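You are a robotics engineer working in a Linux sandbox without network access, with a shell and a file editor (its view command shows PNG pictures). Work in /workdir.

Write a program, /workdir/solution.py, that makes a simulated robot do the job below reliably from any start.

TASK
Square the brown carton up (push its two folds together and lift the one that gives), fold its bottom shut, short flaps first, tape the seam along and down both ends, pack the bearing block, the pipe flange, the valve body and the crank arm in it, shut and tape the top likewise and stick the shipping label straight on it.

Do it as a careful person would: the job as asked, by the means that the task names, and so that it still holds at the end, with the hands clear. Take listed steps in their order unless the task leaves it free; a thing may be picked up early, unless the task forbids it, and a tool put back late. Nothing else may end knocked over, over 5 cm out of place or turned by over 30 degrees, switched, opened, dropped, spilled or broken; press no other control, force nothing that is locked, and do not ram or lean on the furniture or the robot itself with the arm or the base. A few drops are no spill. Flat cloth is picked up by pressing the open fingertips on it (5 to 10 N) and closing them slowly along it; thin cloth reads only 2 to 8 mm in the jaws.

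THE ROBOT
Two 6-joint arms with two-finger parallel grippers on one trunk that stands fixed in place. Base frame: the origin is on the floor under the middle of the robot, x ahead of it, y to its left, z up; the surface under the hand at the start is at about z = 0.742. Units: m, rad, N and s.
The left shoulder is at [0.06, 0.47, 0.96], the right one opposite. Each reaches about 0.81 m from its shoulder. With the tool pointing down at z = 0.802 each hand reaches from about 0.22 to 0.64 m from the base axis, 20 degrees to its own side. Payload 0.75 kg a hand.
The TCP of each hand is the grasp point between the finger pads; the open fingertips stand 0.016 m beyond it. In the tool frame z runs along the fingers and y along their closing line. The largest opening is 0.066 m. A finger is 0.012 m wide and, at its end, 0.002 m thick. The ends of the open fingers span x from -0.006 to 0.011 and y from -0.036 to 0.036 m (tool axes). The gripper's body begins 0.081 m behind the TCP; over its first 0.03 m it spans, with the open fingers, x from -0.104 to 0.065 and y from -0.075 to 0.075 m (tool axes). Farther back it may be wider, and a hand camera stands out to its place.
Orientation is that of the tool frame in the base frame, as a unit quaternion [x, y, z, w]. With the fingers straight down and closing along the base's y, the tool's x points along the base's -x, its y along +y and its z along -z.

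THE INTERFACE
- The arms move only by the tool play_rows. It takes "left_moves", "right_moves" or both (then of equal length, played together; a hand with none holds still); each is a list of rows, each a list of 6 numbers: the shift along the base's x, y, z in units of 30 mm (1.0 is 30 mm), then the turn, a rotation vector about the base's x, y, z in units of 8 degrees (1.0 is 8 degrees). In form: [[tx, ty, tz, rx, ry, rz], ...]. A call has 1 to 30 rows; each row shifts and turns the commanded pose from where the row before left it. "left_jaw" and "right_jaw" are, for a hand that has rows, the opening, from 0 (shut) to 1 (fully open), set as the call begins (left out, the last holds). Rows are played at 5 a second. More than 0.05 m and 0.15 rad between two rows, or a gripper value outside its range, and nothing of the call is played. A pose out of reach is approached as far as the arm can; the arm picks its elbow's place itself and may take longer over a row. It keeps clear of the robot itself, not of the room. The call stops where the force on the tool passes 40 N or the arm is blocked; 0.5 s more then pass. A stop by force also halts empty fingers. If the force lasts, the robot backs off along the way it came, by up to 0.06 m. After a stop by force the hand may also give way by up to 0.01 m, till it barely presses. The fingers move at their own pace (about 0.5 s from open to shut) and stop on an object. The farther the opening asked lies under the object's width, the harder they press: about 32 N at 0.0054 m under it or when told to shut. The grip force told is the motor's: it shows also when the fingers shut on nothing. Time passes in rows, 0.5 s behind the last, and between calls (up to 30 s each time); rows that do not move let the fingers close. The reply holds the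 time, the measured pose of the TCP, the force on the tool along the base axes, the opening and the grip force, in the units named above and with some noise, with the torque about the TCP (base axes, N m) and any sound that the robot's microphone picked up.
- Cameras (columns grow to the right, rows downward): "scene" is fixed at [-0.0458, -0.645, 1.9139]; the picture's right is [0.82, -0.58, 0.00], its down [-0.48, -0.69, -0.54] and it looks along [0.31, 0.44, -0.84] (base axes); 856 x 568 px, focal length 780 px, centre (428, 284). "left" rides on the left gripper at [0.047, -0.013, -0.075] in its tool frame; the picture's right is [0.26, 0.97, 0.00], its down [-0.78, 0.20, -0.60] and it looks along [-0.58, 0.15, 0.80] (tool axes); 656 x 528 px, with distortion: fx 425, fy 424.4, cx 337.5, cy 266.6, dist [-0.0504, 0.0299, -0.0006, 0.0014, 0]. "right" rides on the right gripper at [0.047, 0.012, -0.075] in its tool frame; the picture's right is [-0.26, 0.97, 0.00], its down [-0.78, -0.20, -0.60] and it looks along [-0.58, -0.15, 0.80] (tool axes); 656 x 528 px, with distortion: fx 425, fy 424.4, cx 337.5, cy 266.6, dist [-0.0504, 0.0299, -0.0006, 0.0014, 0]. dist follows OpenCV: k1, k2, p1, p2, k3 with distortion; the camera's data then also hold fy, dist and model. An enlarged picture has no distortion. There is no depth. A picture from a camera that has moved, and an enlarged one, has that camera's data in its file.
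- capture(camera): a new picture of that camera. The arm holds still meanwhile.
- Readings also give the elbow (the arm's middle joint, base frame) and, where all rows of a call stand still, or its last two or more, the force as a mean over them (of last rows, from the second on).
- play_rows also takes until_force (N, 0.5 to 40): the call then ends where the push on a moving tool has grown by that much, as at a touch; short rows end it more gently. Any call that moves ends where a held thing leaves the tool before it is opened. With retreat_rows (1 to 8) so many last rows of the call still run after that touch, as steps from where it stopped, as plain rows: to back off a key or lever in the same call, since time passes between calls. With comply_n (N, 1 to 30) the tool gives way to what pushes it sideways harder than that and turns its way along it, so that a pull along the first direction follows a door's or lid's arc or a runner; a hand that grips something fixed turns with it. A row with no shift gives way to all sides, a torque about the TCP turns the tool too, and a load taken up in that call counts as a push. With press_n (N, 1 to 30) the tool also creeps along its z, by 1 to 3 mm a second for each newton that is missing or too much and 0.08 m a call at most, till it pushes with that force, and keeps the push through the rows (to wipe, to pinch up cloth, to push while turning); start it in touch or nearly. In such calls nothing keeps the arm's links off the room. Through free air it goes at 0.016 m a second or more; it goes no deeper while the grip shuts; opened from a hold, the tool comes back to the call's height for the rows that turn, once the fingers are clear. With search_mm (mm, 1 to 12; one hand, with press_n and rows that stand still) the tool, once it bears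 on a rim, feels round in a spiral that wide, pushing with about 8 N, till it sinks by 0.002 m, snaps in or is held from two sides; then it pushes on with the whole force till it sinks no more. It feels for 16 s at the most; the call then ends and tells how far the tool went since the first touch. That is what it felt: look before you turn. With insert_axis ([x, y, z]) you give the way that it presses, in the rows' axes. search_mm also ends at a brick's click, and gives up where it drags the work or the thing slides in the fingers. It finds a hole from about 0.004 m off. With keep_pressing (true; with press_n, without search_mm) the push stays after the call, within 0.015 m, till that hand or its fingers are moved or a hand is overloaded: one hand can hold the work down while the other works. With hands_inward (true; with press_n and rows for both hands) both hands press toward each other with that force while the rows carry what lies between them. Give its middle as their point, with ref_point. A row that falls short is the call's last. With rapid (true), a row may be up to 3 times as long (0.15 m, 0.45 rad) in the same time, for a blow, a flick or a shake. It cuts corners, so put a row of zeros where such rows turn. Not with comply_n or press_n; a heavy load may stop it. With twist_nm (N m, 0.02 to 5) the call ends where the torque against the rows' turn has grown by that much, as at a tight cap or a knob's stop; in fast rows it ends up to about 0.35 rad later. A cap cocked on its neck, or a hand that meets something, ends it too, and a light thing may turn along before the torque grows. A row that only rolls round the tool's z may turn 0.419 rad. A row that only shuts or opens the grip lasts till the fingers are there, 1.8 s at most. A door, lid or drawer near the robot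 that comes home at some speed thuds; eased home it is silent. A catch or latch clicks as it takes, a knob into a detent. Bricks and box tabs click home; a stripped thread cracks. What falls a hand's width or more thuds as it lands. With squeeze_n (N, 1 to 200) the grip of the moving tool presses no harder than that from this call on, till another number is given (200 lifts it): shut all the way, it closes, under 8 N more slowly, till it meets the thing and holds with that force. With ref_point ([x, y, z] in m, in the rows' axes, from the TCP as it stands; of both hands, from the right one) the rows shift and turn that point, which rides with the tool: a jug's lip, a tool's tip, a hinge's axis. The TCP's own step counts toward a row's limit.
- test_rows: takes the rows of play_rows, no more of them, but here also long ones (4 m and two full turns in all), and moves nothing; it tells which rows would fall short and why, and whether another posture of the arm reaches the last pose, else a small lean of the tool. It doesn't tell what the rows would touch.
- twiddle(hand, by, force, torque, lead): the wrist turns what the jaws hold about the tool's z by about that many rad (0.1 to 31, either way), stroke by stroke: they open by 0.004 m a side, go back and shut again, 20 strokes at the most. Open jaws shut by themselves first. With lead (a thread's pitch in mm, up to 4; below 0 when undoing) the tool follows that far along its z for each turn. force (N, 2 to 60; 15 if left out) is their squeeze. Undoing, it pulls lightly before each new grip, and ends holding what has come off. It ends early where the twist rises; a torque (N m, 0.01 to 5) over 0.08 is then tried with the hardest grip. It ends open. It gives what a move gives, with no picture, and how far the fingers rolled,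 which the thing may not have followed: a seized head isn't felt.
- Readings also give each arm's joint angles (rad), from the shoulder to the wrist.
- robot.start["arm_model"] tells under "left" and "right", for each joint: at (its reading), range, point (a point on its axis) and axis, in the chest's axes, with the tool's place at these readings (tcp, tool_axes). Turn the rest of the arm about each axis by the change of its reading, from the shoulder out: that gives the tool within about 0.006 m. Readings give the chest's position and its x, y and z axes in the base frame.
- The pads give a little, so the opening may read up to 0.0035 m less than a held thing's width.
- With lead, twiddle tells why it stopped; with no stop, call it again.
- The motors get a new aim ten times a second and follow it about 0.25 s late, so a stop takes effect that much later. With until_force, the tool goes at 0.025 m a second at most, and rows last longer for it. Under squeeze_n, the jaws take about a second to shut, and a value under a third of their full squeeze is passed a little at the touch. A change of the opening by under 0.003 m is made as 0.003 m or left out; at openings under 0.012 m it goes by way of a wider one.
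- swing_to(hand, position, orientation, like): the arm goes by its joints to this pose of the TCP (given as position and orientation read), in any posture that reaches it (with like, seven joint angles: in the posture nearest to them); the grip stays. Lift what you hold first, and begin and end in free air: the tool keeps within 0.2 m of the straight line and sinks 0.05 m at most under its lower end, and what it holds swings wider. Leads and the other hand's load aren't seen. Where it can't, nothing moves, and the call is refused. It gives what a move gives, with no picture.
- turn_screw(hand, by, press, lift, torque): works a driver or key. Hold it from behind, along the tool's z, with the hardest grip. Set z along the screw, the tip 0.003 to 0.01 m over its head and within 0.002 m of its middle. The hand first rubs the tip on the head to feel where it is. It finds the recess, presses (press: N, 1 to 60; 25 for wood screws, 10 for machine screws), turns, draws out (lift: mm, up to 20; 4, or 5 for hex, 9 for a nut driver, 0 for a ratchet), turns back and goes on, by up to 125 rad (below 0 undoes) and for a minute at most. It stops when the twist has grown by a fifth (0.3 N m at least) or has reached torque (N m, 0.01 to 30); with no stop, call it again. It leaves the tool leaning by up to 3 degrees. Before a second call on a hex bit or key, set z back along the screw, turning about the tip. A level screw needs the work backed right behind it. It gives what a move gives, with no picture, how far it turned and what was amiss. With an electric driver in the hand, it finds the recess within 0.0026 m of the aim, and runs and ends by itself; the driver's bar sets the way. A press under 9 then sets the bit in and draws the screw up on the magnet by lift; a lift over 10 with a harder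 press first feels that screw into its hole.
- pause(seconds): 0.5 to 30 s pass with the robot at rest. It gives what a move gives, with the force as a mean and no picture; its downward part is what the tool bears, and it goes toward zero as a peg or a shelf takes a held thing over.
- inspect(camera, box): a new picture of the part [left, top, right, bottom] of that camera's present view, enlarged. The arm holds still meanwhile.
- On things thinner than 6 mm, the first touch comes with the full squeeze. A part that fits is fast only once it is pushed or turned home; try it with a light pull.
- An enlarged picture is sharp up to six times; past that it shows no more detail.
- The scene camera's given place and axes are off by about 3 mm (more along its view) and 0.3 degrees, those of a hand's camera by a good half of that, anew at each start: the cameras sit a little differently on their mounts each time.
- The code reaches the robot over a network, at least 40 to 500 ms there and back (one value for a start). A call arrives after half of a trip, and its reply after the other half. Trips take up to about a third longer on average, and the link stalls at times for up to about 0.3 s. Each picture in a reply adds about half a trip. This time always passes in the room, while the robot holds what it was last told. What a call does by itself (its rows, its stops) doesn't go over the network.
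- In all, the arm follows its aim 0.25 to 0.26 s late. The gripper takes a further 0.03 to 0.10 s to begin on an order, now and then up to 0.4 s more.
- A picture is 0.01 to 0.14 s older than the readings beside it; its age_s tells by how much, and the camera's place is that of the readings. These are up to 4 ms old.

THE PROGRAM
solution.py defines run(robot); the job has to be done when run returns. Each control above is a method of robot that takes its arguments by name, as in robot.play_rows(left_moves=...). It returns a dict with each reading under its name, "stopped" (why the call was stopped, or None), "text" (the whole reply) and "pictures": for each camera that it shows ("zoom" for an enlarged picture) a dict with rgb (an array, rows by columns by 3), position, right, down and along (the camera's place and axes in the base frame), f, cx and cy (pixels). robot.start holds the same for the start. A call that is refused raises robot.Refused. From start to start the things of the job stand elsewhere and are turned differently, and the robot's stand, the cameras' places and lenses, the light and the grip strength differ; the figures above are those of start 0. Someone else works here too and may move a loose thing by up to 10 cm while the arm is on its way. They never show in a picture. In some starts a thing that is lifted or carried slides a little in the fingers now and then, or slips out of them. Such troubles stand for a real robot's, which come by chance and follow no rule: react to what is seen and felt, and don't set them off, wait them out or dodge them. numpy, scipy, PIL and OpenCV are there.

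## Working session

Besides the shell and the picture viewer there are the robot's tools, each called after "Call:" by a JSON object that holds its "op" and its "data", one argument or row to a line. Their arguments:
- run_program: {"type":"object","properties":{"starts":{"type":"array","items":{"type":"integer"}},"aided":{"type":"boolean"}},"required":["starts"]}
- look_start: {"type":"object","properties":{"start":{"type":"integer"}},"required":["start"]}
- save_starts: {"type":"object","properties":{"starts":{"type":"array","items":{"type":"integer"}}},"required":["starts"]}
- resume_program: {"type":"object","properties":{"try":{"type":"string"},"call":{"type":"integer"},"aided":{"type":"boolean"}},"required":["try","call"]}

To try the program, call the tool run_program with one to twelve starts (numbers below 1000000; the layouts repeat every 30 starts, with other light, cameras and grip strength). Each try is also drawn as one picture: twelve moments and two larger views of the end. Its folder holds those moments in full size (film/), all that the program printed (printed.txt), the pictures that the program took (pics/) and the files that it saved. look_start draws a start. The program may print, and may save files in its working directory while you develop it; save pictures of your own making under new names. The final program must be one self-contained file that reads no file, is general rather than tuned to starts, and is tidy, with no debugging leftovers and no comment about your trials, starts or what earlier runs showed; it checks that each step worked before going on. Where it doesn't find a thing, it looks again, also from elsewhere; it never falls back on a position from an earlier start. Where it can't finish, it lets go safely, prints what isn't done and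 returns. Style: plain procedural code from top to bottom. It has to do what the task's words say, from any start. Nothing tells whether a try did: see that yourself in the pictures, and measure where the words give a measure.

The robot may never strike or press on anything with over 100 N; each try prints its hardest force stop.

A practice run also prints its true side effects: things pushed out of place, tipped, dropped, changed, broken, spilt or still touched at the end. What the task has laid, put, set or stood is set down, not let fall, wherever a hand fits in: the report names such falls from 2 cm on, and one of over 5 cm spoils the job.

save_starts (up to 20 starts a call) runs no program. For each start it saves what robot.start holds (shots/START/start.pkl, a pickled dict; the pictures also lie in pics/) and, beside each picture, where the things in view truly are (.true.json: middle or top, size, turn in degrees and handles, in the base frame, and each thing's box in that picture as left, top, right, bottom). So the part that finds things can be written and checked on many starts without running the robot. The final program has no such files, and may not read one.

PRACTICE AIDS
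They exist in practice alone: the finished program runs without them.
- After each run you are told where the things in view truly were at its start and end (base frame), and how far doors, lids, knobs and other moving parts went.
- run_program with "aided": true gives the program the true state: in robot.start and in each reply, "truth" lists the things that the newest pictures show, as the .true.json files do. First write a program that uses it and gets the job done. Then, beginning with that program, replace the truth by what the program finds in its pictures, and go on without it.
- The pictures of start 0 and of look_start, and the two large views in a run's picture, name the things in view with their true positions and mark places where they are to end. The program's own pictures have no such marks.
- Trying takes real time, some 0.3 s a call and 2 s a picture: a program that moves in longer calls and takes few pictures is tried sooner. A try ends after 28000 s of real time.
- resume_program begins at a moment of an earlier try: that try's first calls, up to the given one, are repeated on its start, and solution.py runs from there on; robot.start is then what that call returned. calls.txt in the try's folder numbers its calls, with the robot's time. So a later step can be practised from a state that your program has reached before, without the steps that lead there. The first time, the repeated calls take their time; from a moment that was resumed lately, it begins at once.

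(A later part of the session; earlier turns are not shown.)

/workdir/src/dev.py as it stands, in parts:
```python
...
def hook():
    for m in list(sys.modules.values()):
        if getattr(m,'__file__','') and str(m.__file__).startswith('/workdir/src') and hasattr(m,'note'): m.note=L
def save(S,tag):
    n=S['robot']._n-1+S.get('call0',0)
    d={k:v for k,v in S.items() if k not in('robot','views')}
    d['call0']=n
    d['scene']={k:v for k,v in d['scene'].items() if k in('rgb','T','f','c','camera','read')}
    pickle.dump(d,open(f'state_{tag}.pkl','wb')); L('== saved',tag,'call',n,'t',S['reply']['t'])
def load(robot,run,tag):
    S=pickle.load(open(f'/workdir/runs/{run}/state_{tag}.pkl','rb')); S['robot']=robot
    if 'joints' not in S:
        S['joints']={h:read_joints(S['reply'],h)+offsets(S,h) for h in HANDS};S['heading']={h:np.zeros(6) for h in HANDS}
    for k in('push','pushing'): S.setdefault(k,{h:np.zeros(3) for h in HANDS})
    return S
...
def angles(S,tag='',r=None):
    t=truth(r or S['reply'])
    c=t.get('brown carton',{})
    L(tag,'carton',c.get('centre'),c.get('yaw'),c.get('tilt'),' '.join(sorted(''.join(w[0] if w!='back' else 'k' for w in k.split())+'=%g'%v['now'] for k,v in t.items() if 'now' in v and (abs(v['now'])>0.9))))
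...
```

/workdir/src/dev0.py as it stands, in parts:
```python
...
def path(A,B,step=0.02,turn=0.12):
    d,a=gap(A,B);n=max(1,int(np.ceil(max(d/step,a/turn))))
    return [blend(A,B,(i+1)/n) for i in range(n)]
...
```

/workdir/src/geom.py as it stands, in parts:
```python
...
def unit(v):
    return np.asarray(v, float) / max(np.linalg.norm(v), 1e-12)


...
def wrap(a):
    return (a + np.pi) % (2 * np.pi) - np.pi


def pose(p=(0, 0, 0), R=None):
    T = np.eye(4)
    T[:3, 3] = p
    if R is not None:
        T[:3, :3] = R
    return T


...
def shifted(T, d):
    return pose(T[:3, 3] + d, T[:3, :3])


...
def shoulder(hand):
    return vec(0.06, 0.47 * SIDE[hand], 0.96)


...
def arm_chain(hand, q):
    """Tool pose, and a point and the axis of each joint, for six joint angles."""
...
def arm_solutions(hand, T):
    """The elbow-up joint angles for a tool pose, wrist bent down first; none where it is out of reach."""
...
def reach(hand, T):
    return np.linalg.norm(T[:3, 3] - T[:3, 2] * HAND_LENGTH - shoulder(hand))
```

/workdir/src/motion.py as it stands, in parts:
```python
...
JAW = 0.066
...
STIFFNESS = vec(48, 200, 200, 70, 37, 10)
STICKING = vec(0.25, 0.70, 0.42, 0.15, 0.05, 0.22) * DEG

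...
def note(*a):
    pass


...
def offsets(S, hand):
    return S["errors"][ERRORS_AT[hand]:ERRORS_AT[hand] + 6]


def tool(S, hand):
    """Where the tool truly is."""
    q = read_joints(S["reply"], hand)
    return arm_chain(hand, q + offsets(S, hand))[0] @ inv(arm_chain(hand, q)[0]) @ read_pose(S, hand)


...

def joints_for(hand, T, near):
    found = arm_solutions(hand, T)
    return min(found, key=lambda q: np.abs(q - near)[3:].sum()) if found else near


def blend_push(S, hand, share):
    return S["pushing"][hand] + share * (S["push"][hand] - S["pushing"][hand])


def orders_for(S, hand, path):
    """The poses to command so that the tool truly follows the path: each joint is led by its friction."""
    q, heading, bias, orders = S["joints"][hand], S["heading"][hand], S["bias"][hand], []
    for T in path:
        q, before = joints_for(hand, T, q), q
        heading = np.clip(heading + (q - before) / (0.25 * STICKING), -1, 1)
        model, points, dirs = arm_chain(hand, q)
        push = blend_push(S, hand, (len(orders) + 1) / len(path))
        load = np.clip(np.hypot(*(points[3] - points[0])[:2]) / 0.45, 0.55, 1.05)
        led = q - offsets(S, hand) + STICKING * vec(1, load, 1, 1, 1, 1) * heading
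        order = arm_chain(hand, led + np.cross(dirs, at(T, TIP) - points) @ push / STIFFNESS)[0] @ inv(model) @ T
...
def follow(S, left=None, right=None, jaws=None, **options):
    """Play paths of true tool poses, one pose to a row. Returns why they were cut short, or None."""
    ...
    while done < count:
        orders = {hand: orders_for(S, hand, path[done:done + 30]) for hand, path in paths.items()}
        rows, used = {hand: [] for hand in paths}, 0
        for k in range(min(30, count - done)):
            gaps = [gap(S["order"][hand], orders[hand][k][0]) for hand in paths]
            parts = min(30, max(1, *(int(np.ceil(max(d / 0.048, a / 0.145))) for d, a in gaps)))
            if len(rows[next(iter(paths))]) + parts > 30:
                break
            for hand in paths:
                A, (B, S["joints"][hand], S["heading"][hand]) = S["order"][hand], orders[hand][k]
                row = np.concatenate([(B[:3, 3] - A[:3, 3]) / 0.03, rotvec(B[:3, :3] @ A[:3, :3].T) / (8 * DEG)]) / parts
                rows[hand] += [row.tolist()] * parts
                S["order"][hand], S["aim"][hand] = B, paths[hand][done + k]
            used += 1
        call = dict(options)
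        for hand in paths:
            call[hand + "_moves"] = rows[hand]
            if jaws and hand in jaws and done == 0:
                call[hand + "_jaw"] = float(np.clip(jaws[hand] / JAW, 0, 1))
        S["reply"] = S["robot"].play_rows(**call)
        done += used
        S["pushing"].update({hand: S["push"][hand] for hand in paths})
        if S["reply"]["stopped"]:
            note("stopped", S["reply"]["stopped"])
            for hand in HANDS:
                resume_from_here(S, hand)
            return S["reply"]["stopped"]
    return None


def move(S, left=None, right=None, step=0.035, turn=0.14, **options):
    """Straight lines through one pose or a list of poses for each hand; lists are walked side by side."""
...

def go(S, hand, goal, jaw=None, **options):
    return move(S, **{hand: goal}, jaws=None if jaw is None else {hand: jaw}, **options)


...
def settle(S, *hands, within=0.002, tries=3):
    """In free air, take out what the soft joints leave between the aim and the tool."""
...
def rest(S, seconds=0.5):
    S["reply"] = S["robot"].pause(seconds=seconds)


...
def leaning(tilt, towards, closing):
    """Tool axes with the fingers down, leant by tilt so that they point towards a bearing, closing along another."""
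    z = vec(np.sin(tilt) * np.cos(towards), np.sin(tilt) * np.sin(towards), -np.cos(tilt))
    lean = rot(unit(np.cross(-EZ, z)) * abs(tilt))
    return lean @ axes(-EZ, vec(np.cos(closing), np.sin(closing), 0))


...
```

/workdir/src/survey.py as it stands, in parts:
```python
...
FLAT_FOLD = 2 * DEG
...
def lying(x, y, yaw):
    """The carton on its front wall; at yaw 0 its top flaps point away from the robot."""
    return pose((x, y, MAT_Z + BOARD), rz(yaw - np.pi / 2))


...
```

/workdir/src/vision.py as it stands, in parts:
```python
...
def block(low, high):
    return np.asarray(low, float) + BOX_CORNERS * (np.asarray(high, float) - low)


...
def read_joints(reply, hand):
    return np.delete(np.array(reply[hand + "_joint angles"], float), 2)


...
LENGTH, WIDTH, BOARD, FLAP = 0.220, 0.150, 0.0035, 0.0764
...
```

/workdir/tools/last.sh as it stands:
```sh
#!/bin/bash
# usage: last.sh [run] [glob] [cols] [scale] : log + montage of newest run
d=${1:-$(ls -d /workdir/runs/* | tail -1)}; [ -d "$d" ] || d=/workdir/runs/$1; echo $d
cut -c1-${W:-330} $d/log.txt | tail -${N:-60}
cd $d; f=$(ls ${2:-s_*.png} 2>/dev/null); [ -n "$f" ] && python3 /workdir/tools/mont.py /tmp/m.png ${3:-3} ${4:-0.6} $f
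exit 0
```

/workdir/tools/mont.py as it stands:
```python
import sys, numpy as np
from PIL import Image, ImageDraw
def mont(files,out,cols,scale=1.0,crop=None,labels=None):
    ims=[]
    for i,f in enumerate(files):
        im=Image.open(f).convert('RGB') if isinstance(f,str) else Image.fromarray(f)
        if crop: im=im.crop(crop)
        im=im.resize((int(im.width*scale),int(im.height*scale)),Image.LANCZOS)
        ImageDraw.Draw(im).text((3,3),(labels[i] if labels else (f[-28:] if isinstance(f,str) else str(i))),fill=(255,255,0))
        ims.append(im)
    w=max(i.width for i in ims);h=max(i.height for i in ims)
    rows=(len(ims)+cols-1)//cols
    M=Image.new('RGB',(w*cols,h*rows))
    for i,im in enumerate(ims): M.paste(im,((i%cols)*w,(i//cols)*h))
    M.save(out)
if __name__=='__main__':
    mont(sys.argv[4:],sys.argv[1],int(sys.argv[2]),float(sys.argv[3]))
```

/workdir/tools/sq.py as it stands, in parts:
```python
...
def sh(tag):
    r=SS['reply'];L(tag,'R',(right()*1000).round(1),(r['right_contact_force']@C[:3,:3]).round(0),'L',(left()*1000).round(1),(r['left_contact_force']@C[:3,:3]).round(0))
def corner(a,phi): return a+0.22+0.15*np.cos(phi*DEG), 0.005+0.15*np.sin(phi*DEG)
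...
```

Call:
{"op": "resume_program", "data": {
  "try": "022_start8",
  "call": 66,
  "aided": true
}}

```text
start 8: the program ran to its end; ended at 121 s after 26 calls; force stops 2, the hardest at 40 N; side effects: none; picture: runs/023_start8/film.png
truly, at the start (base frame, m): brown carton middle [0.447, 0.015, 0.744], turned -75.0 degrees; bearing block middle [0.4, 0.297, 0.754], turned 110.0 degrees; brown carton inside top [0.404, 0.003, 0.82], turned -75.0 degrees; pipe flange middle [0.323, -0.298, 0.757], turned 79.0 degrees; valve body middle [0.474, 0.313, 0.757], turned -98.0 degrees; crank arm middle [0.445, -0.506, 0.752], turned -4.0 degrees; shipping label middle [0.586, 0.265, 0.815], turned -107.0 degrees; brown carton back bottom flap middle [0.4, -0.153, 0.753], turned to 0.0 degrees (shut 90.0, open 0.0); brown carton front bottom flap middle [0.361, -0.008, 0.744], turned to 0.0 degrees (shut 90.0, open 0.0); brown carton left wall middle [0.438, 0.049, 0.75], turned to 2.0 degrees (shut 90.0, open 0.0); brown carton left bottom flap middle [0.356, 0.027, 0.75], turned to 0.0 degrees (shut 90.0, open 0.0); brown carton back wall middle [0.485, -0.13, 0.753], turned to 178.0 degrees (shut 90.0, open 0.0); brown carton left top flap middle [0.52, 0.07, 0.75], turned to 0.0 degrees (shut 90.0, open 0.0); label feeder middle [0.611, 0.258, 0.777], turned -107.0 degrees; brown carton front top flap middle [0.533, 0.037, 0.744], turned to 0.0 degrees (shut 90.0, open 0.0); brown carton back top flap middle [0.571, -0.107, 0.753], turned to 0.0 degrees (shut 90.0, open 0.0)
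truly, at the end (base frame, m): brown carton middle [0.49, -0.143, 0.744], turned -76.0 degrees; bearing block middle [0.4, 0.297, 0.754], turned 110.0 degrees; pipe flange middle [0.323, -0.298, 0.757], turned 79.0 degrees; crank arm middle [0.445, -0.506, 0.752], turned -4.0 degrees; shipping label middle [0.586, 0.265, 0.815], turned -107.0 degrees; brown carton back wall middle [0.499, -0.179, 0.893], turned to 104.4 degrees (shut 90.0, open 0.0); brown carton right wall middle [0.522, -0.27, 0.818], turned to 75.6 degrees (shut 90.0, open 0.0); brown carton back top flap middle [0.585, -0.157, 0.893], turned to 0.0 degrees (shut 90.0, open 0.0); brown carton back bottom flap middle [0.413, -0.201, 0.893], turned to 0.0 degrees (shut 90.0, open 0.0); brown carton right top flap middle [0.604, -0.249, 0.818], turned to -0.0 degrees (shut 90.0, open 0.0); brown carton right bottom flap middle [0.439, -0.29, 0.818], turned to -0.0 degrees (shut 90.0, open 0.0); red tape gun middle [0.541, -0.382, 0.769], turned 8.0 degrees; label feeder middle [0.611, 0.258, 0.777], turned -107.0 degrees; brown carton left wall middle [0.467, -0.053, 0.819], turned to 75.6 degrees (shut 90.0, open 0.0); brown carton left top flap middle [0.549, -0.032, 0.819], turned to 0.0 degrees (shut 90.0, open 0.0); brown carton front bottom flap middle [0.404, -0.165, 0.744], turned to 0.2 degrees (shut 90.0, open 0.0)
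truly, parts that move: brown carton back bottom flap turns from 90 (shut) to 0 (open) degrees: 0 at the start, 0 to 0 on the way, 0 at the end; brown carton front bottom flap turns from 90 (shut) to 0 (open) degrees: 0 at the start, 0 to 0.2 on the way, 0.2 at the end; brown carton left wall turns from 90 (shut) to 0 (open) degrees: 2 at the start, 2 to 135 on the way, 75.6 at the end; brown carton left bottom flap turns from 90 (shut) to 0 (open) degrees: 0 at the start, 0 to 0 on the way, 0 at the end; brown carton back wall turns from 90 (shut) to 0 (open) degrees: 178 at the start, 45 to 178 on the way, 104.4 at the end; brown carton left top flap turns from 90 (shut) to 0 (open) degrees: 0 at the start, 0 to 0 on the way, 0 at the end; brown carton front top flap turns from 90 (shut) to 0 (open) degrees: 0 at the start, 0 to 1.7 on the way, 1.3 at the end; brown carton back top flap turns from 90 (shut) to 0 (open) degrees: 0 at the start, 0 to 0 on the way, 0 at the end
```

```bash
cd /workdir; W=170 tools/last.sh "" 's_*' 4 0.42
```

```text
/workdir/runs/023_start8
0 [40.856, 40.4194, 89.4778, 17.0802, 36.2908, 43.1813]
30 [42.9084, 39.3069, 91.7504, 1.3098, 30.9615, 86.8026]
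60 [45.1606, 39.6506, 91.048, -15.8148, 34.6225, 131.9613]
75 [46.1289, 40.3566, 89.6061, -20.6195, 39.171, 150.8645]
90 [46.8881, 41.3691, 87.5394, -22.7846, 44.6859, 167.2128]
level R [219.9, 2.2, 155.1] [6.0, -12.0, 6.0] L [-9.7, -3.4, 8.6] [-12.0, -3.0, 4.0]
level carton [0.477, -0.086, 0.75] -75.0 3 kw=88.7 lw=91.3
press R [221.2, 2.7, 154.6] [-0.0, 9.0, 26.0] L [-9.2, -3.5, 8.8] [-13.0, -3.0, 4.0]
press carton [0.477, -0.086, 0.75] -75.0 4 kw=88.9 lw=91.1
off R [221.6, 2.7, 154.6] [0.0, 8.0, 25.0] L [-156.2, 2.1, 198.1] [1.0, -0.0, -5.0]
off carton [0.476, -0.086, 0.744] -75.0 0 kw=92.6 lw=87.4
== saved 90 call 72 t 89.0
105 R [185.0, 2.7, 152.1] [1.0, -10.0, 18.0] L [-156.9, 2.2, 199.2] [-0.0, -0.0, -5.0]
p105 carton [0.476, -0.086, 0.744] -75.0 0 kw=78.2 lw=101.8
120 R [160.5, 1.1, 115.4] [-2.0, 2.0, 6.0] L [-156.6, 2.4, 200.1] [0.0, 0.0, -5.0]
p120 carton [0.488, -0.137, 0.744] -75.0 0 kw=46 lw=134 rw=134
135 R [159.2, 9.1, 112.2] [9.0, -17.0, 24.0] L [-156.5, 2.6, 200.5] [0.0, -0.0, -4.0]
p135 carton [0.494, -0.134, 0.744] -76.0 0 kw=45 lw=135 rw=135
stopped stopped in row 5 (right hand): the force on the tool passed its limit at 40 N (the readings are from after the stop); the commanded pose is now the measured one
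150 R [153.4, 17.3, 112.0] [-3.0, 7.0, 1.0] L [-156.2, 2.8, 200.9] [0.0, -0.0, 0.0]
p150 carton [0.501, -0.126, 0.744] -78.0 0 kw=45 lw=135 rw=135
== saved 150 call 80 t 96.8
120 R [168.1, 0.0, 118.4] [-7.0, 17.0, -1.0] L [-156.1, 2.7, 200.8] [1.0, -0.0, 0.0]
b120 carton [0.483, -0.141, 0.746] -75.0 2 ftf=1.7 kw=48 lw=132 rw=132
100 R [212.3, -1.7, 139.4] [-4.0, 12.0, -1.0] L [-156.1, 2.7, 200.8] [0.0, -1.0, 1.0]
b100 carton [0.488, -0.152, 0.744] -75.0 0 ftf=1.3 kw=62.7 lw=117.3 rw=117.3
80 R [250.3, -1.7, 152.1] [-5.0, 11.0, 7.0] L [-156.1, 2.7, 200.8] [1.0, 1.0, 1.0]
b80 carton [0.488, -0.152, 0.744] -75.0 0 ftf=1.3 kw=78 lw=102
60 R [308.0, 2.4, 151.0] [2.0, 3.0, 19.0] L [-156.1, 2.7, 200.9] [0.0, 1.0, 1.0]
b60 carton [0.491, -0.144, 0.744] -75.0 0 ftf=1.3 kw=103.8 lw=76.2
free carton [0.49, -0.143, 0.744] -76.0 0 ftf=1.3 kw=104.4 lw=75.6
free carton [0.49, -0.143, 0.744] -76.0 0 ftf=1.3 kw=104.4 lw=75.6
== saved free call 92 t 120.4
```

View /tmp/m.png

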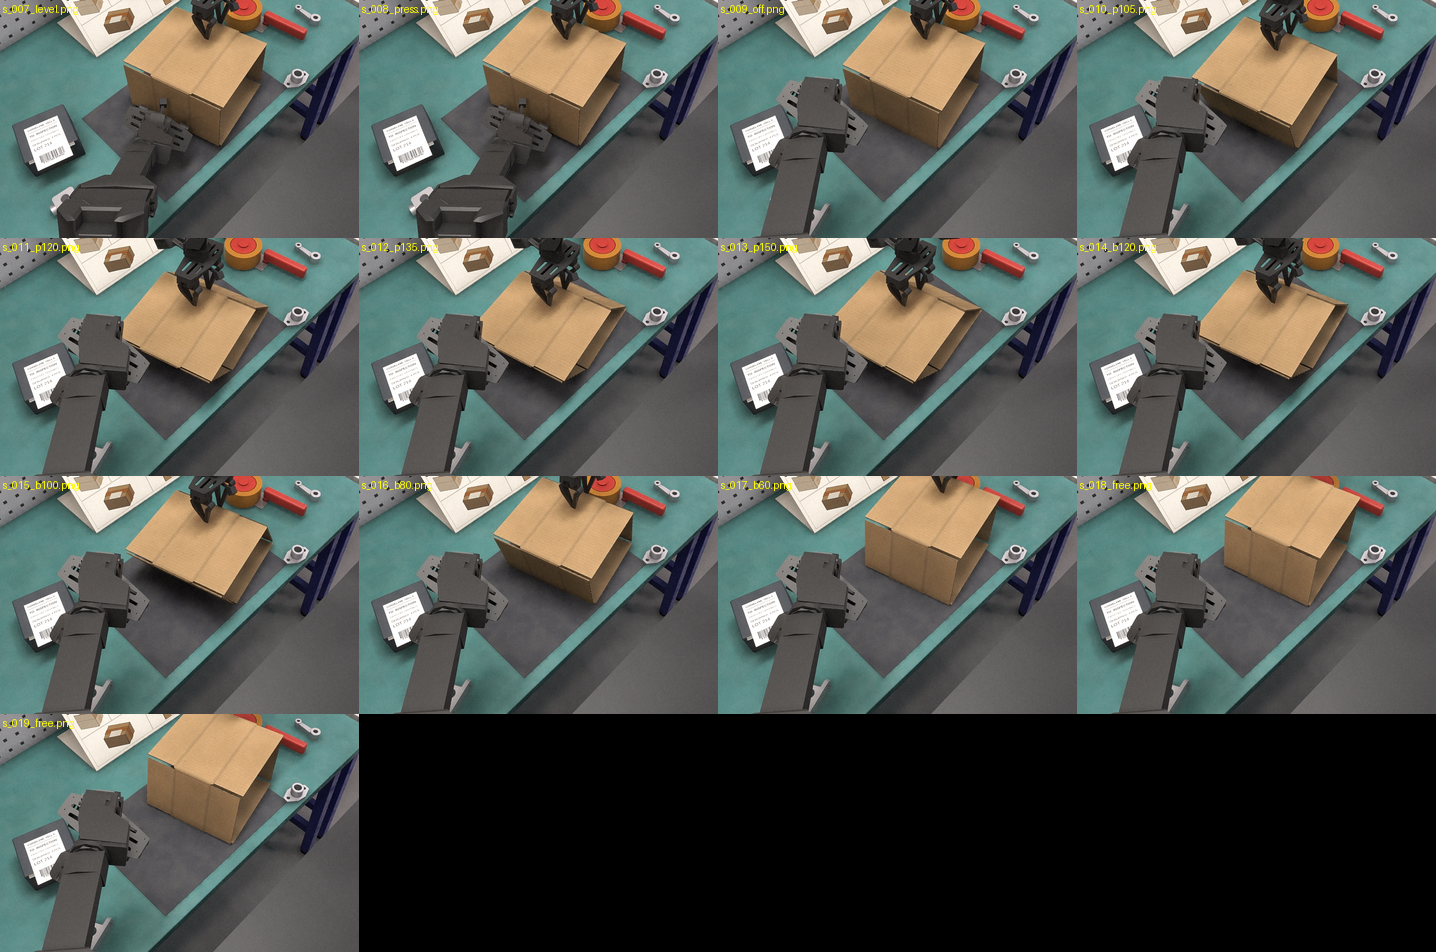

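```bash
cd /workdir
cat >> src/motion.py <<'E'


def peek(*a, **k):
    pass
E
python3 - <<'E'
import re
s=open('/workdir/src/dev.py').read()
s=s.replace("hasattr(m,'note'): m.note=L","hasattr(m,'note'): m.note=L; m.peek=snap")
open('/workdir/src/dev.py','w').write(s)
E
cat > src/square.py <<'E'
from survey import *

# ---------------------------------------------------------------- squaring up

# The end of the outer finger's pad, with the jaws open: the wedge that takes a fold at its hinge line.
WEDGE = {hand: vec(0.004, SIDE[hand] * JAW / 2, 0.016) for hand in HANDS}
FOLD_LIMIT = 135 * DEG


def wedge(S, hand, frame):
    return at(inv(frame), at(tool(S, hand), WEDGE[hand]))


def wedge_pose(hand, frame, p, spin=0.0, tilt=18 * DEG, out=0.0):
    """The wedge at p in the frame; the fingers lean towards the carton, then spin about the upright and lean again."""
    R = frame[:3, :3] @ ry(-SIDE[hand] * out) @ rz(spin) @ leaning(tilt, 0.0 if hand == "left" else np.pi, np.pi)
    return pose(at(frame, p) - R @ WEDGE[hand], R)


def upper_fold(left, fold):
    """Where the fold that gives lies, for the other one at u = left."""
    return vec(left + LENGTH + WIDTH * np.cos(fold), 0, BOARD + WIDTH * np.sin(fold))


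def squeeze_folds(S, frame, fold, force, down=0.0):
    """Set both hands to push along the diagonal between the two folds."""
    along = frame[:3, :3] @ unit(upper_fold(0, fold))
    S["push"]["left"] = 0.6 * force * along * vec(1, 1, 0) - down * EZ
    S["push"]["right"] = -force * along


def take_folds(S, frame, fold, height):
    """Stand the left wedge on the mat at the left fold and slide the right one onto the other fold at this height."""
    left, right = vec(-LENGTH / 2 - 0.006, 0.02, 0), upper_fold(-LENGTH / 2, fold) * vec(1, 0, 0)
    spun = (-np.pi / 2, 0.0) if fold > 8 * DEG else (0.0, 18 * DEG)
    start = right + vec(0.032, 0, 0)
    for up in (0.09 + WIDTH * np.sin(fold), 0.014):
        move(S, wedge_pose("left", frame, left + up * EZ, *spun), wedge_pose("right", frame, start + up * EZ), jaws={"left": JAW, "right": JAW})
    settle(S, *HANDS)
    S["push"] = {"left": -10 * EZ, "right": -4 * EZ}
    move(S, wedge_pose("left", frame, left, *spun), wedge_pose("right", frame, start), step=0.004)
    level = wedge(S, "right", frame)[2] + height + WIDTH * (np.sin(fold) - np.sin(FLAT_FOLD))
    S["push"]["right"] = np.zeros(3)
    go(S, "right", wedge_pose("right", frame, start + level * EZ), step=0.006)
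    for u in np.arange(start[0] - 0.007, wedge(S, "left", frame)[0] + right[0] + LENGTH / 2 - 0.012, -0.007):
        go(S, "right", wedge_pose("right", frame, (u, 0, level)), step=0.004)
        p = wedge(S, "right", frame)
        note("glide", p * 1000, level * 1000)
        S["bias"]["right"][2] += np.clip(0.8 * (level - p[2]), -0.004, 0.004)
    return spun


def open_tube(S, frame, fold, height):
    """Push the folds together and lift the right one till the walls stand upright. Returns whether it gave."""
    spun = take_folds(S, frame, fold, height)
    stop, corner = wedge(S, "left", frame) * vec(1, 1, 0), wedge(S, "right", frame)
    left = corner[0] - upper_fold(0, fold)[0]
    over = (corner - upper_fold(left, fold)) * EZ

    def right_at(angle, shift=0.0):
        return wedge_pose("right", frame, upper_fold(left + shift, angle) + over)

    def span():
        return np.linalg.norm((wedge(S, "right", frame) - wedge(S, "left", frame))[::2])

    if not spun[0]:
        squeeze_folds(S, frame, fold, 12.0, 9.0)
        move(S, wedge_pose("left", frame, stop), right_at(fold), step=0.004)
        move(S, wedge_pose("left", frame, stop), right_at(11 * DEG), step=0.003)
        note("lifted", wedge(S, "left", frame) * 1000, wedge(S, "right", frame) * 1000, span())
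        peek(S, "11")
        squeeze_folds(S, frame, 11 * DEG, 10.0, 6.0)
        move(S, [wedge_pose("left", frame, stop - vec(0.005, 0, 0) * np.sin(a * DEG), -a * DEG, t * DEG) for a, t in ((35, 18), (70, 16), (90, 6), (90, 0))],
             right_at(11 * DEG), turn=0.1)
        stop, fold = wedge(S, "left", frame) * vec(1, 1, 0), 11 * DEG
        left = stop[0] + 0.005
        peek(S, "spun")
    before = span() - np.linalg.norm(upper_fold(0, fold))
    squeeze_folds(S, frame, 38 * DEG, 6.0, 4.0)
    move(S, wedge_pose("left", frame, stop, -np.pi / 2, 0.0), [right_at(a) for a in np.linspace(fold, 38 * DEG, 4)[1:]], step=0.006)
    miss = span() - np.linalg.norm(upper_fold(0, 38 * DEG)) - before
    note("38", wedge(S, "left", frame) * 1000, wedge(S, "right", frame) * 1000, before, miss)
    peek(S, "38")
    if abs(miss) > 0.009:
        squeeze_folds(S, frame, fold, 3.0, 4.0)
        move(S, wedge_pose("left", frame, stop, -np.pi / 2, 0.0), right_at(fold), step=0.008)
        return False
    squeeze_folds(S, frame, 42 * DEG, 5.0)
    move(S, wedge_pose("left", frame, stop + 0.008 * EZ, -np.pi / 2, 0.0, 4 * DEG), right_at(42 * DEG), step=0.004)
    squeeze_folds(S, frame, 86 * DEG, 4.0)
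    steps = [(a * DEG, 0.095 * (a - 42) / 44) for a in np.linspace(42, 86, 6)[1:]]
    move(S, [wedge_pose("left", frame, stop + vec(shift, 0, 0.010), -np.pi / 2, 0.0, a - 40 * DEG) for a, shift in steps],
         [right_at(a, shift) for a, shift in steps], step=0.008)
    note("86", wedge(S, "left", frame) * 1000, wedge(S, "right", frame) * 1000)
    peek(S, "86")
    return True


def overbend(S, frame):
    """The right wedge alone takes the creases as far as they go, since they spring back, and lets them return."""
    corner = wedge(S, "right", frame)
    left = wedge(S, "left", frame)[0] + 0.007
    fold = np.arccos(np.clip((corner[0] - left - LENGTH) / WIDTH, -1, 1))
    over = (corner - upper_fold(left, fold)) * EZ

    def sweep(start, end, press, drive):
        radial = frame[:3, :3] @ vec(np.cos(end), 0, np.sin(end))
        S["push"]["right"] = -press * radial + drive * np.cross(radial, frame[:3, 1])
        go(S, "right", [wedge_pose("right", frame, upper_fold(left, a) + over) for a in np.linspace(start, end, 5)[1:]], step=0.008)
        note("sweep", end / DEG, wedge(S, "right", frame) * 1000, S["reply"]["right_contact_force"])

    sweep(fold, 90 * DEG, 12.0, 1.5)
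    S["push"]["left"] = np.zeros(3)
    away = frame[:3, :3] @ vec(-0.04, 0, 0.07)
    go(S, "left", [shifted(S["aim"]["left"], away), shifted(S["aim"]["left"], 3 * away)])
    peek(S, "off")
    sweep(90 * DEG, 102 * DEG, 8.0, 1.5)
    sweep(102 * DEG, 116 * DEG, 1.0, 1.5)
    peek(S, "116")
    sweep(116 * DEG, FOLD_LIMIT, 0.0, 3.0)
    peek(S, "135")
    rest(S, 30)
    peek(S, "135")
    sweep(FOLD_LIMIT, 95 * DEG, 0.0, 0.0)
    go(S, "right", [wedge_pose("right", frame, upper_fold(left, 90 * DEG) + over + vec(0.05, 0, up)) for up in (0.0, 0.06)], step=0.012)
    peek(S, "free")
E
cat > solution.py <<'E'
import sys; sys.path[:0]=['/workdir/src','/workdir/tools']
from square import *
from dev import *
hook()
def run(robot):
    S=load(robot,'008_start8','cal')
    frame=lying(*S['flat'])@pose((0,0,-BOARD))
    if open_tube(S,frame,FLAT_FOLD,0.0075):
        save(S,'86')
        overbend(S,frame)
        save(S,'free')
E
python3 - <<'E'
import sys; sys.path[:0]=['/workdir/src']
from square import *
import pickle
Ls=pickle.load(open('/workdir/tools/layouts.pkl','rb'))
for s in range(30):
    c=Ls[s].get('brown carton')
    if not c: continue
    f=lying(*c['centre'][:2],(c['yaw']+90)*DEG)@pose((0,0,-BOARD))
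    P=[('left',wedge_pose('left',f,(-.116,.02,0))),('left',wedge_pose('left',f,(-.116,.02,0),-70*DEG,16*DEG)),('left',wedge_pose('left',f,(-.116,.02,0),-90*DEG,0)),('left',wedge_pose('left',f,(-.02,.02,0.01),-90*DEG,0,46*DEG)),('right',wedge_pose('right',f,(.26,0,0))),('right',wedge_pose('right',f,(.1,0,0.11)))]
    if s in(0,1,3,9,13,15,21,25,8): print(s,[(round(reach(h,T),2),(arm_solutions(h,T)[0][3:]/DEG).round().astype(int).tolist() if arm_solutions(h,T) else None) for h,T in P])
    elif max(reach(h,T) for h,T in P)>0.58: print(s,[round(reach(h,T),2) for h,T in P])
E
```

```text
0 [(np.float64(0.5), [20, 45, 27]), (np.float64(0.54), [15, 71, -35]), (np.float64(0.5), [0, 55, -44]), (np.float64(0.46), [77, 34, -114]), (np.float64(0.45), [25, 43, 5]), (np.float64(0.54), [16, 64, 33])]
1 [(np.float64(0.51), [21, 51, 13]), (np.float64(0.55), [12, 75, -47]), (np.float64(0.5), [0, 55, -59]), (np.float64(0.47), [68, 45, -116]), (np.float64(0.47), [22, 41, 20]), (np.float64(0.58), [12, 72, 46])]
3 [(np.float64(0.47), [16, 35, 48]), (np.float64(0.51), [18, 61, -20]), (np.float64(0.49), [0, 53, -24]), (np.float64(0.44), [102, 20, -122]), (np.float64(0.43), [26, 45, -10]), (np.float64(0.5), [18, 60, 19])]
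7 [np.float64(0.57), np.float64(0.6), np.float64(0.55), np.float64(0.53), np.float64(0.43), np.float64(0.55)]
8 [(np.float64(0.48), [17, 38, 42]), (np.float64(0.52), [17, 64, -24]), (np.float64(0.49), [0, 54, -30]), (np.float64(0.44), [93, 23, -118]), (np.float64(0.51), [22, 56, -4]), (np.float64(0.56), [17, 73, 21])]
9 [(np.float64(0.4), [18, 25, 50]), (np.float64(0.44), [21, 50, -21]), (np.float64(0.43), [0, 44, -18]), (np.float64(0.37), [134, 21, -151]), (np.float64(0.54), [20, 62, -5]), (np.float64(0.58), [17, 78, 19])]
10 [np.float64(0.55), np.float64(0.59), np.float64(0.54), np.float64(0.51), np.float64(0.39), np.float64(0.51)]
12 [np.float64(0.59), np.float64(0.62), np.float64(0.57), np.float64(0.55), np.float64(0.42), np.float64(0.54)]
13 [(np.float64(0.55), [17, 55, 32]), (np.float64(0.59), [14, 85, -31]), (np.float64(0.55), [0, 66, -44]), (np.float64(0.51), [65, 37, -98]), (np.float64(0.47), [24, 48, 1]), (np.float64(0.55), [16, 67, 28])]
15 [(np.float64(0.5), [-1, 38, 92]), (np.float64(0.53), [18, 57, 10]), (np.float64(0.55), [0, 64, 5]), (np.float64(0.49), [-77, 5, 81]), (np.float64(0.54), [18, 69, -27]), (np.float64(0.52), [19, 72, -9])]
21 [(np.float64(0.59), [18, 73, 12]), (np.float64(0.62), None), (np.float64(0.57), [0, 70, -69]), (np.float64(0.55), [54, 59, -103]), (np.float64(0.42), [24, 33, 25]), (np.float64(0.56), [11, 63, 52])]
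25 [(np.float64(0.6), [18, 80, 9]), (np.float64(0.63), None), (np.float64(0.58), [0, 71, -73]), (np.float64(0.56), [52, 64, -104]), (np.float64(0.37), [27, 24, 31]), (np.float64(0.52), [9, 54, 60])]
27 [np.float64(0.48), np.float64(0.51), np.float64(0.48), np.float64(0.44), np.float64(0.53), np.float64(0.61)]
28 [np.float64(0.53), np.float64(0.57), np.float64(0.53), np.float64(0.49), np.float64(0.5), np.float64(0.6)]
```

```bash
cd /workdir; python3 - <<'E'
s=open('src/motion.py').read()
s=s.replace('''def joints_for(hand, T, near):
    found = arm_solutions(hand, T)
    return min(found, key=lambda q: np.abs(q - near)[3:].sum()) if found else near
''','''def joints_for(hand, T, near):
    found = [near + wrap(q - near) for q in arm_solutions(hand, T)]
    return min(found, key=lambda q: np.abs(q - near)[3:].sum()) if found else near


def ease(hand, poses):
    """How well inside its reach and its joints' ranges the arm can keep along the poses (1 is well), and its first joint angles."""
    margin = min(1.0, (0.602 - max(reach(hand, T) for T in poses)) / 0.05)
    best = (min(margin, 0.0) - 9, None)
    for first in arm_solutions(hand, poses[0]):
        qs = [first]
        for T in poses[1:]:
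            qs.append(joints_for(hand, T, qs[-1]))
        qs = np.array(qs)
        room = np.minimum(qs - JOINT_LOW, JOINT_HIGH - qs).min(0) / (vec(20, 12, 20, 35, 20, 35) * DEG)
        straight = np.abs(qs[:, 4]).min() / (25 * DEG)
        best = max(best, (min(margin, room.min(), straight) - 0.01 * np.abs(qs[:, [3, 5]]).mean(), first), key=lambda b: b[0])
    return best
''')
s=s.replace('''def go(S, hand, goal''','''def hull(T):
    return at(T, HAND_HULL)


def free_path(S, hand, T, q, floor):
    """From the aim to T with the joints at q: the wrist goes straight, or over a hump to keep the hand above the floor."""
    q0 = S["joints"][hand]
    q = min(arm_solutions(hand, T) or [q0], key=lambda a: np.abs(a - q0)[3:].sum() + 3 * abs(a[3])) if q is None else q
    a, b = (P[:3, 3] - HAND_LENGTH * P[:3, 2] for P in (S["aim"][hand], T))
    count = int(np.ceil(max(np.linalg.norm(b - a) / 0.035 + abs(q - q0)[3:5].sum() / 0.25, abs(q - q0)[3:].sum() / 0.13, 2)))
    lowest = min(hull(S["aim"][hand])[:, 2].min(), hull(T)[:, 2].min(), floor)
    path = []
    for s in np.arange(1, count) / count:
        wrist, P = a + s * (b - a), None
        for _ in range(2):
            if P is not None:
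                wrist = wrist + EZ * max(0.0, min(floor, lowest + 0.5 * min(s, 1 - s)) - hull(P)[:, 2].min())
            out = wrist - shoulder(hand)
            wrist = shoulder(hand) + unit(out) * min(np.linalg.norm(out), 0.60)
            arm = arm_solutions(hand, pose(wrist + HAND_LENGTH * EZ))[0]
            P = arm_chain(hand, np.concatenate([arm[:3], (q0 + s * (q - q0))[3:]]))[0]
        path.append(P)
    return path + [T]


def travel(S, left=None, right=None, floor=0.86, **options):
    """Through free air to the first of the poses that each hand is to take, in the posture that suits them all."""
    paths = {}
    for hand, goal in zip(HANDS, (left, right)):
        if goal is not None:
            poses = [goal] if isinstance(goal, np.ndarray) else goal
            paths[hand] = free_path(S, hand, poses[0], ease(hand, poses)[1], floor)
    return follow(S, **paths, **options)


def go(S, hand, goal''')
s=s.replace('''STICKING =''','''HAND_HULL = np.vstack([block((-0.002, -0.036, 0.016), (0.010, 0.036, 0.016))[::2], block((-0.040, -0.076, -0.110), (0.035, 0.076, -0.075)),
                       block((-0.110, -0.030, -0.135), (0.065, 0.030, -0.075))])
STICKING =''',1)
s=s.replace('''        if S["reply"]["stopped"]:
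''','''        for hand in paths:
            measured = read_joints(S["reply"], hand) + offsets(S, hand)
            if np.abs(measured - S["joints"][hand]).max() > 1.0:
                note("posture differs", hand, measured / DEG, S["joints"][hand] / DEG)
                S["joints"][hand] = joints_for(hand, S["aim"][hand], measured)
        if S["reply"]["stopped"]:
''')
open('src/motion.py','w').write(s)
E
cat > src/square.py <<'E'
from survey import *

# ---------------------------------------------------------------- squaring up

FOLD_LIMIT = 135 * DEG


def wedge_point(hand, style):
    """The end of the outer finger's pad, with the jaws open: the wedge that takes a fold at its hinge line."""
    return vec(0.004, SIDE[hand] * (-1 if style["rolled"] else 1) * JAW / 2, 0.016)


def wedge(S, hand, frame, style):
    return at(inv(frame), at(tool(S, hand), wedge_point(hand, style)))


def wedge_pose(hand, frame, style, p, spin=0.0, tilt=18 * DEG, out=0.0):
    """The wedge at p in the frame. The fingers lean towards the carton by tilt, spin about the upright and lean again by out."""
    R = leaning(tilt, 0.0 if hand == "left" else np.pi, 0.0 if style["rolled"] else np.pi)
    R = frame[:3, :3] @ ry(-SIDE[hand] * out) @ rot(EX * style["lean"] * np.cos(spin)) @ rz(spin) @ R
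    return pose(at(frame, p) - R @ wedge_point(hand, style), R)


def upper_fold(left, fold):
    """Where the fold that gives lies, for the other one at u = left."""
    return vec(left + LENGTH + WIDTH * np.cos(fold), 0, BOARD + WIDTH * np.sin(fold))


def stop_pose(frame, style, p, fold):
    """The left hand as a stop at the lower fold, leaning away as far as the rising wall needs."""
    return wedge_pose("left", frame, style, p, np.pi / 2, style["lean"] / 2, max(0.0, fold - (42 if style["rolled"] else 54) * DEG))


def spin_poses(frame, style, p):
    turns = [wedge_pose("left", frame, style, p - vec(0.005 * np.sin(a), 0, 0), a, t) for a, t in vec((0, 18), (35, 18), (70, 16), (90, 8)) * DEG]
    return turns + [stop_pose(frame, style, p - vec(0.005, 0, 0), 0.0)]


def lifting_pose(frame, style, p, fold):
    return wedge_pose("right", frame, style, p, out=max(0.0, fold - 60 * DEG) / 4)


def squaring_styles(frame):
    """For each hand, the way round and the lean towards the robot that suit its arm best."""
    styles = {}
    for hand in HANDS:
        ranked = []
        for style in ({"rolled": rolled, "lean": lean * DEG} for rolled in (False, True) for lean in (0, 8, 16)):
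            if hand == "left":
                poses = spin_poses(frame, style, vec(-0.116, -0.025, 0)) + [stop_pose(frame, style, vec(-0.12 + s, -0.025, 0.01), a * DEG)
                                                                            for s, a in ((0.03, 60), (0.06, 72), (0.095, 84))]
            else:
                poses = [lifting_pose(frame, style, upper_fold(u, a * DEG), a * DEG) for u, a in ((-0.11, 0), (-0.02, 84), (-0.02, 135))]
            ranked.append((ease(hand, poses)[0] - style["lean"], style | {"poses": poses}))
        score, styles[hand] = max(ranked, key=lambda r: r[0])
        note("style", hand, score, styles[hand]["rolled"], styles[hand]["lean"] / DEG)
    return styles


def squeeze_folds(S, frame, fold, force, down=0.0):
    """Set both hands to push along the diagonal between the two folds."""
    along = frame[:3, :3] @ unit(upper_fold(0, fold))
    S["push"]["left"] = 0.6 * force * along * vec(1, 1, 0) - down * EZ
    S["push"]["right"] = -force * along


def take_folds(S, frame, styles, fold, height):
    """Stand the left wedge on the mat at the left fold and slide the right one onto the other fold at this height."""
    low, high = styles["left"], styles["right"]
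    left = spin_poses(frame, low, vec(-LENGTH / 2 - 0.006, -0.025, 0))[0 if fold < 8 * DEG else -1]
    corner = upper_fold(-LENGTH / 2, fold)
    right = lifting_pose(frame, high, vec(corner[0] + 0.030, 0, 0), 0.0)
    up = (0.09 + corner[2]) * EZ
    travel(S, [shifted(left, up)] + low["poses"][0 if fold < 8 * DEG else 4:], [shifted(right, up)] + high["poses"], jaws={"left": JAW, "right": JAW})
    move(S, shifted(left, 0.014 * EZ), shifted(right, 0.014 * EZ))
    settle(S, *HANDS)
    S["push"] = {"left": -10 * EZ, "right": -4 * EZ}
    move(S, left, right, step=0.004)
    level = wedge(S, "right", frame, high)[2] + height + WIDTH * (np.sin(fold) - np.sin(FLAT_FOLD))
    S["push"]["right"] = np.zeros(3)
    go(S, "right", shifted(right, level * EZ), step=0.006)
    for u in np.arange(corner[0] + 0.024, wedge(S, "left", frame, low)[0] + corner[0] + LENGTH / 2 - 0.009, -0.006):
        go(S, "right", lifting_pose(frame, high, (u, 0, level), 0.0), step=0.004)
        p = wedge(S, "right", frame, high)
        note("glide", p * 1000, level * 1000)
        S["bias"]["right"][2] += np.clip(0.8 * (level - p[2]), -0.004, 0.004)


def open_tube(S, frame, styles, fold, height):
    """Push the folds together and lift the right one till the walls stand upright. Returns whether it gave."""
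    low, high = styles["left"], styles["right"]
    take_folds(S, frame, styles, fold, height)
    stop, corner = wedge(S, "left", frame, low) * vec(1, 1, 0), wedge(S, "right", frame, high)
    left = corner[0] - upper_fold(0, fold)[0]
    over = (corner - upper_fold(left, fold)) * EZ

    def lifted(angle, shift=0.0):
        return lifting_pose(frame, high, upper_fold(left + shift, angle) + over, angle)

    def spare(angle):
        span = wedge(S, "right", frame, high) - wedge(S, "left", frame, low)
        return np.linalg.norm(span[::2]) - np.linalg.norm(upper_fold(0, angle))

    if fold < 8 * DEG:
        turns = spin_poses(frame, low, stop)
        squeeze_folds(S, frame, fold, 12.0, 9.0)
        move(S, turns[0], lifted(fold), step=0.004)
        fold = 11 * DEG
        move(S, turns[0], lifted(fold), step=0.003)
        note("lifted", wedge(S, "left", frame, low) * 1000, wedge(S, "right", frame, high) * 1000, spare(fold))
        peek(S, "11")
        squeeze_folds(S, frame, fold, 10.0, 6.0)
        move(S, turns[1:], lifted(fold), turn=0.1)
        stop = wedge(S, "left", frame, low) * vec(1, 1, 0)
        left = stop[0] + 0.005
        peek(S, "spun")
    before = spare(fold)
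    squeeze_folds(S, frame, 38 * DEG, 6.0, 4.0)
    move(S, stop_pose(frame, low, stop, 0.0), [lifted(a) for a in np.linspace(fold, 38 * DEG, 4)[1:]], step=0.006)
    note("38", wedge(S, "left", frame, low) * 1000, wedge(S, "right", frame, high) * 1000, before, spare(38 * DEG))
    peek(S, "38")
    if abs(spare(38 * DEG) - before) > 0.009:
        squeeze_folds(S, frame, fold, 3.0, 4.0)
        move(S, stop_pose(frame, low, stop, 0.0), lifted(fold), step=0.008)
        return False
    squeeze_folds(S, frame, 84 * DEG, 4.0)
    steps = [(a * DEG, 0.095 * (a - 38) / 46) for a in np.linspace(38, 84, 7)[1:]]
    move(S, [stop_pose(frame, low, stop + vec(shift, 0, 0.008), a) for a, shift in steps], [lifted(a, shift) for a, shift in steps], step=0.008)
    note("84", wedge(S, "left", frame, low) * 1000, wedge(S, "right", frame, high) * 1000)
    peek(S, "84")
    return True


def overbend(S, frame, styles):
    """The right wedge alone takes the creases as far as they go, since they spring back, and lets them return."""
    corner = wedge(S, "right", frame, styles["right"])
    left = wedge(S, "left", frame, styles["left"])[0] + 0.008
    fold = np.arccos(np.clip((corner[0] - left - LENGTH) / WIDTH, -1, 1))
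    over = (corner - upper_fold(left, fold)) * EZ

    def sweep(start, end, press, drive):
        radial = frame[:3, :3] @ vec(np.cos(end), 0, np.sin(end))
        S["push"]["right"] = -press * radial + drive * np.cross(radial, frame[:3, 1])
        go(S, "right", [lifting_pose(frame, styles["right"], upper_fold(left, a) + over, a) for a in np.linspace(start, end, 5)[1:]], step=0.008)
        note("sweep", end / DEG, wedge(S, "right", frame, styles["right"]) * 1000, S["reply"]["right_contact_force"])

    sweep(fold, 90 * DEG, 12.0, 1.5)
    S["push"]["left"] = np.zeros(3)
    away = frame[:3, :3] @ vec(-0.04, 0, 0.07)
    go(S, "left", [shifted(S["aim"]["left"], away), shifted(S["aim"]["left"], 3 * away)])
    peek(S, "off")
    sweep(90 * DEG, 102 * DEG, 8.0, 1.5)
    sweep(102 * DEG, 116 * DEG, 1.0, 1.5)
    peek(S, "116")
    sweep(116 * DEG, FOLD_LIMIT, 0.0, 3.0)
    peek(S, "135")
    rest(S, 30)
    peek(S, "135")
    sweep(FOLD_LIMIT, 95 * DEG, 0.0, 0.0)
    go(S, "right", [shifted(S["aim"]["right"], frame[:3, :3] @ vec(0.06, 0, up)) for up in (0.002, 0.06)], step=0.012)
    peek(S, "free")
E
cat > solution.py <<'E'
import sys; sys.path[:0]=['/workdir/src','/workdir/tools']
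from square import *
from dev import *
hook()
def run(robot):
    S=load(robot,'008_start8','cal')
    frame=lying(*S['flat'])@pose((0,0,-BOARD))
    styles=squaring_styles(frame)
    if open_tube(S,frame,styles,FLAT_FOLD,0.0075):
        save(S,'84')
        overbend(S,frame,styles)
        save(S,'free')
E
python3 - <<'E'
import sys; sys.path[:0]=['/workdir/src']
import square
from square import *
import pickle
Ls=pickle.load(open('/workdir/tools/layouts.pkl','rb'))
for s in range(30):
    c=Ls[s].get('brown carton')
    if not c: continue
    out=[]
    square.note=lambda *a: out.append('%s %.2f %d %d'%a[1:])
    squaring_styles(lying(*c['centre'][:2],(c['yaw']+90)*DEG)@pose((0,0,-BOARD)))
    print(s,out,end=' | ' if s%2==0 else '\n')
E
```

```text
0 ['left 0.97 0 0', 'right 1.00 0 0'] | 1 ['left 0.99 0 0', 'right 1.00 0 0']
2 ['left 0.99 0 0', 'right 1.00 0 0'] | 3 ['left 0.78 1 0', 'right 1.00 0 0']
4 ['left 0.72 1 0', 'right 1.00 0 0'] | 5 ['left 0.68 0 0', 'right 1.00 0 0']
7 ['left 0.85 0 8', 'right 1.00 0 0']
8 ['left 0.94 1 0', 'right 1.00 0 0'] | 9 ['left 0.56 1 0', 'right 0.86 0 8']
10 ['left 0.90 0 0', 'right 1.00 0 0'] | 11 ['left 0.86 0 0', 'right 1.00 0 0']
12 ['left 0.59 0 16', 'right 1.00 0 0'] | 13 ['left 0.81 0 8', 'right 1.00 0 0']
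14 ['left 0.99 0 0', 'right 1.00 0 0'] | 15 ['left 0.32 1 16', 'right 1.00 0 0']
16 ['left 0.96 0 0', 'right 0.80 0 0'] | 17 ['left 0.99 0 0', 'right 0.99 0 0']
18 ['left 0.90 1 0', 'right 1.00 0 0'] | 19 ['left 0.99 0 0', 'right 1.00 0 0']
20 ['left 0.86 1 0', 'right 1.00 0 0'] | 21 ['left 0.55 0 16', 'right 1.00 0 0']
22 ['left 0.94 0 0', 'right 1.00 0 0'] | 23 ['left 0.80 0 0', 'right 1.00 0 0']
24 ['left 0.74 1 0', 'right 1.00 0 0'] | 25 ['left 0.45 0 16', 'right 0.97 0 0']
26 ['left 0.82 1 0', 'right 1.00 0 0'] | 27 ['left 0.97 0 0', 'right 0.84 0 8']
28 ['left 0.99 0 0', 'right 0.91 0 0'] | 29 ['left 0.99 0 0', 'right 0.99 0 0']
```

Call:
{"op": "resume_program", "data": {
  "try": "008_start8",
  "call": 41,
  "aided": true
}}

```text
start 8: the program ran to its end; ended at 84 s after 22 calls; force stops 0; side effects: ct box right is still touched; ct box back is still touched; ct box left is still touched; picture: runs/024_start8/film.png
truly, at the start (base frame, m): brown carton middle [0.447, 0.015, 0.744], turned -75.0 degrees; bearing block middle [0.4, 0.297, 0.754], turned 110.0 degrees; brown carton inside top [0.404, 0.003, 0.82], turned -75.0 degrees; pipe flange middle [0.323, -0.298, 0.757], turned 79.0 degrees; valve body middle [0.474, 0.313, 0.757], turned -98.0 degrees; crank arm middle [0.445, -0.506, 0.752], turned -4.0 degrees; shipping label middle [0.586, 0.265, 0.815], turned -107.0 degrees; brown carton back bottom flap middle [0.4, -0.153, 0.753], turned to 0.0 degrees (shut 90.0, open 0.0); brown carton front bottom flap middle [0.361, -0.008, 0.744], turned to 0.0 degrees (shut 90.0, open 0.0); brown carton left wall middle [0.438, 0.049, 0.75], turned to 2.0 degrees (shut 90.0, open 0.0); brown carton left bottom flap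 middle [0.356, 0.027, 0.75], turned to 0.0 degrees (shut 90.0, open 0.0); brown carton back wall middle [0.485, -0.13, 0.753], turned to 178.0 degrees (shut 90.0, open 0.0); brown carton left top flap middle [0.52, 0.07, 0.75], turned to 0.0 degrees (shut 90.0, open 0.0); label feeder middle [0.611, 0.258, 0.777], turned -107.0 degrees; brown carton front top flap middle [0.533, 0.037, 0.744], turned to 0.0 degrees (shut 90.0, open 0.0); brown carton back top flap middle [0.571, -0.107, 0.753], turned to 0.0 degrees (shut 90.0, open 0.0)
truly, at the end (base frame, m): brown carton middle [0.454, 0.027, 0.75], turned -77.0 degrees; bearing block middle [0.4, 0.297, 0.754], turned 110.0 degrees; brown carton inside top [0.409, 0.021, 0.827], turned -77.0 degrees; pipe flange middle [0.323, -0.298, 0.757], turned 79.0 degrees; valve body middle [0.474, 0.313, 0.757], turned -98.0 degrees; crank arm middle [0.445, -0.506, 0.752], turned -4.0 degrees; shipping label middle [0.586, 0.265, 0.815], turned -107.0 degrees; brown carton left wall middle [0.446, 0.061, 0.755], turned to 2.1 degrees (shut 90.0, open 0.0); brown carton back wall middle [0.487, -0.119, 0.769], turned to 177.9 degrees (shut 90.0, open 0.0); brown carton left bottom flap middle [0.363, 0.042, 0.755], turned to 0.0 degrees (shut 90.0, open 0.0); brown carton left top flap middle [0.529, 0.08, 0.755], turned to 0.0 degrees (shut 90.0, open 0.0); brown carton back top flap middle [0.574, -0.099, 0.769], turned to 0.0 degrees (shut 90.0, open 0.0); brown carton back bottom flap middle [0.4, -0.138, 0.769], turned to 0.0 degrees (shut 90.0, open 0.0); brown carton front bottom flap middle [0.367, 0.007, 0.75], turned to 0.1 degrees (shut 90.0, open 0.0); brown carton front top flap middle [0.54, 0.047, 0.75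], turned to 0.1 degrees (shut 90.0, open 0.0); red tape gun middle [0.541, -0.382, 0.769], turned 8.0 degrees
truly, parts that move: brown carton back bottom flap turns from 90 (shut) to 0 (open) degrees: 0 at the start, 0 to 0 on the way, 0 at the end; brown carton front bottom flap turns from 90 (shut) to 0 (open) degrees: 0 at the start, 0 to 0.1 on the way, 0.1 at the end; brown carton left wall turns from 90 (shut) to 0 (open) degrees: 2 at the start, 2 to 2.1 on the way, 2.1 at the end; brown carton left bottom flap turns from 90 (shut) to 0 (open) degrees: 0 at the start, 0 to 0 on the way, 0 at the end; brown carton back wall turns from 90 (shut) to 0 (open) degrees: 178 at the start, 177.9 to 178 on the way, 177.9 at the end; brown carton left top flap turns from 90 (shut) to 0 (open) degrees: 0 at the start, 0 to 0 on the way, 0 at the end; brown carton front top flap turns from 90 (shut) to 0 (open) degrees: 0 at the start, 0 to 0.1 on the way, 0.1 at the end; brown carton back top flap turns from 90 (shut) to 0 (open) degrees: 0 at the start, 0 to 0 on the way, 0 at the end
```

```bash
cd /workdir; W=170 tools/last.sh "" 's_*' 5 0.34
```

```text
/workdir/runs/024_start8
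style left 0.9555 True 0.0
style right 0.9972 False 0.0
glide [285.262, 0.5791, 9.4689] 9.1396
glide [279.5741, 1.6348, 11.1237] 9.1396
glide [272.8895, 2.7847, 10.2795] 9.1396
glide [266.9586, 1.0173, 6.3732] 9.1396
glide [261.0154, 1.5823, 8.3445] 9.1396
glide [257.523, 1.5206, 8.9989] 9.1396
glide [250.8079, 1.4302, 9.1343] 9.1396
glide [246.3348, 1.2776, 8.9062] 9.1396
lifted [-123.0405, -26.8582, 0.1448] [243.7128, 1.5938, 31.8053] -0.0005
11 carton [0.444, 0.029, 0.751] -75.0 4 kw=178 lw=2
spun carton [0.454, 0.027, 0.751] -77.0 4 kw=178 lw=2.1
38 [-129.038, -21.7767, -0.5681] [238.0349, 9.0259, 95.8531] 0.0102 0.028
38 carton [0.455, 0.03, 0.77] -76.0 14 kw=177.9 lw=2.1
```

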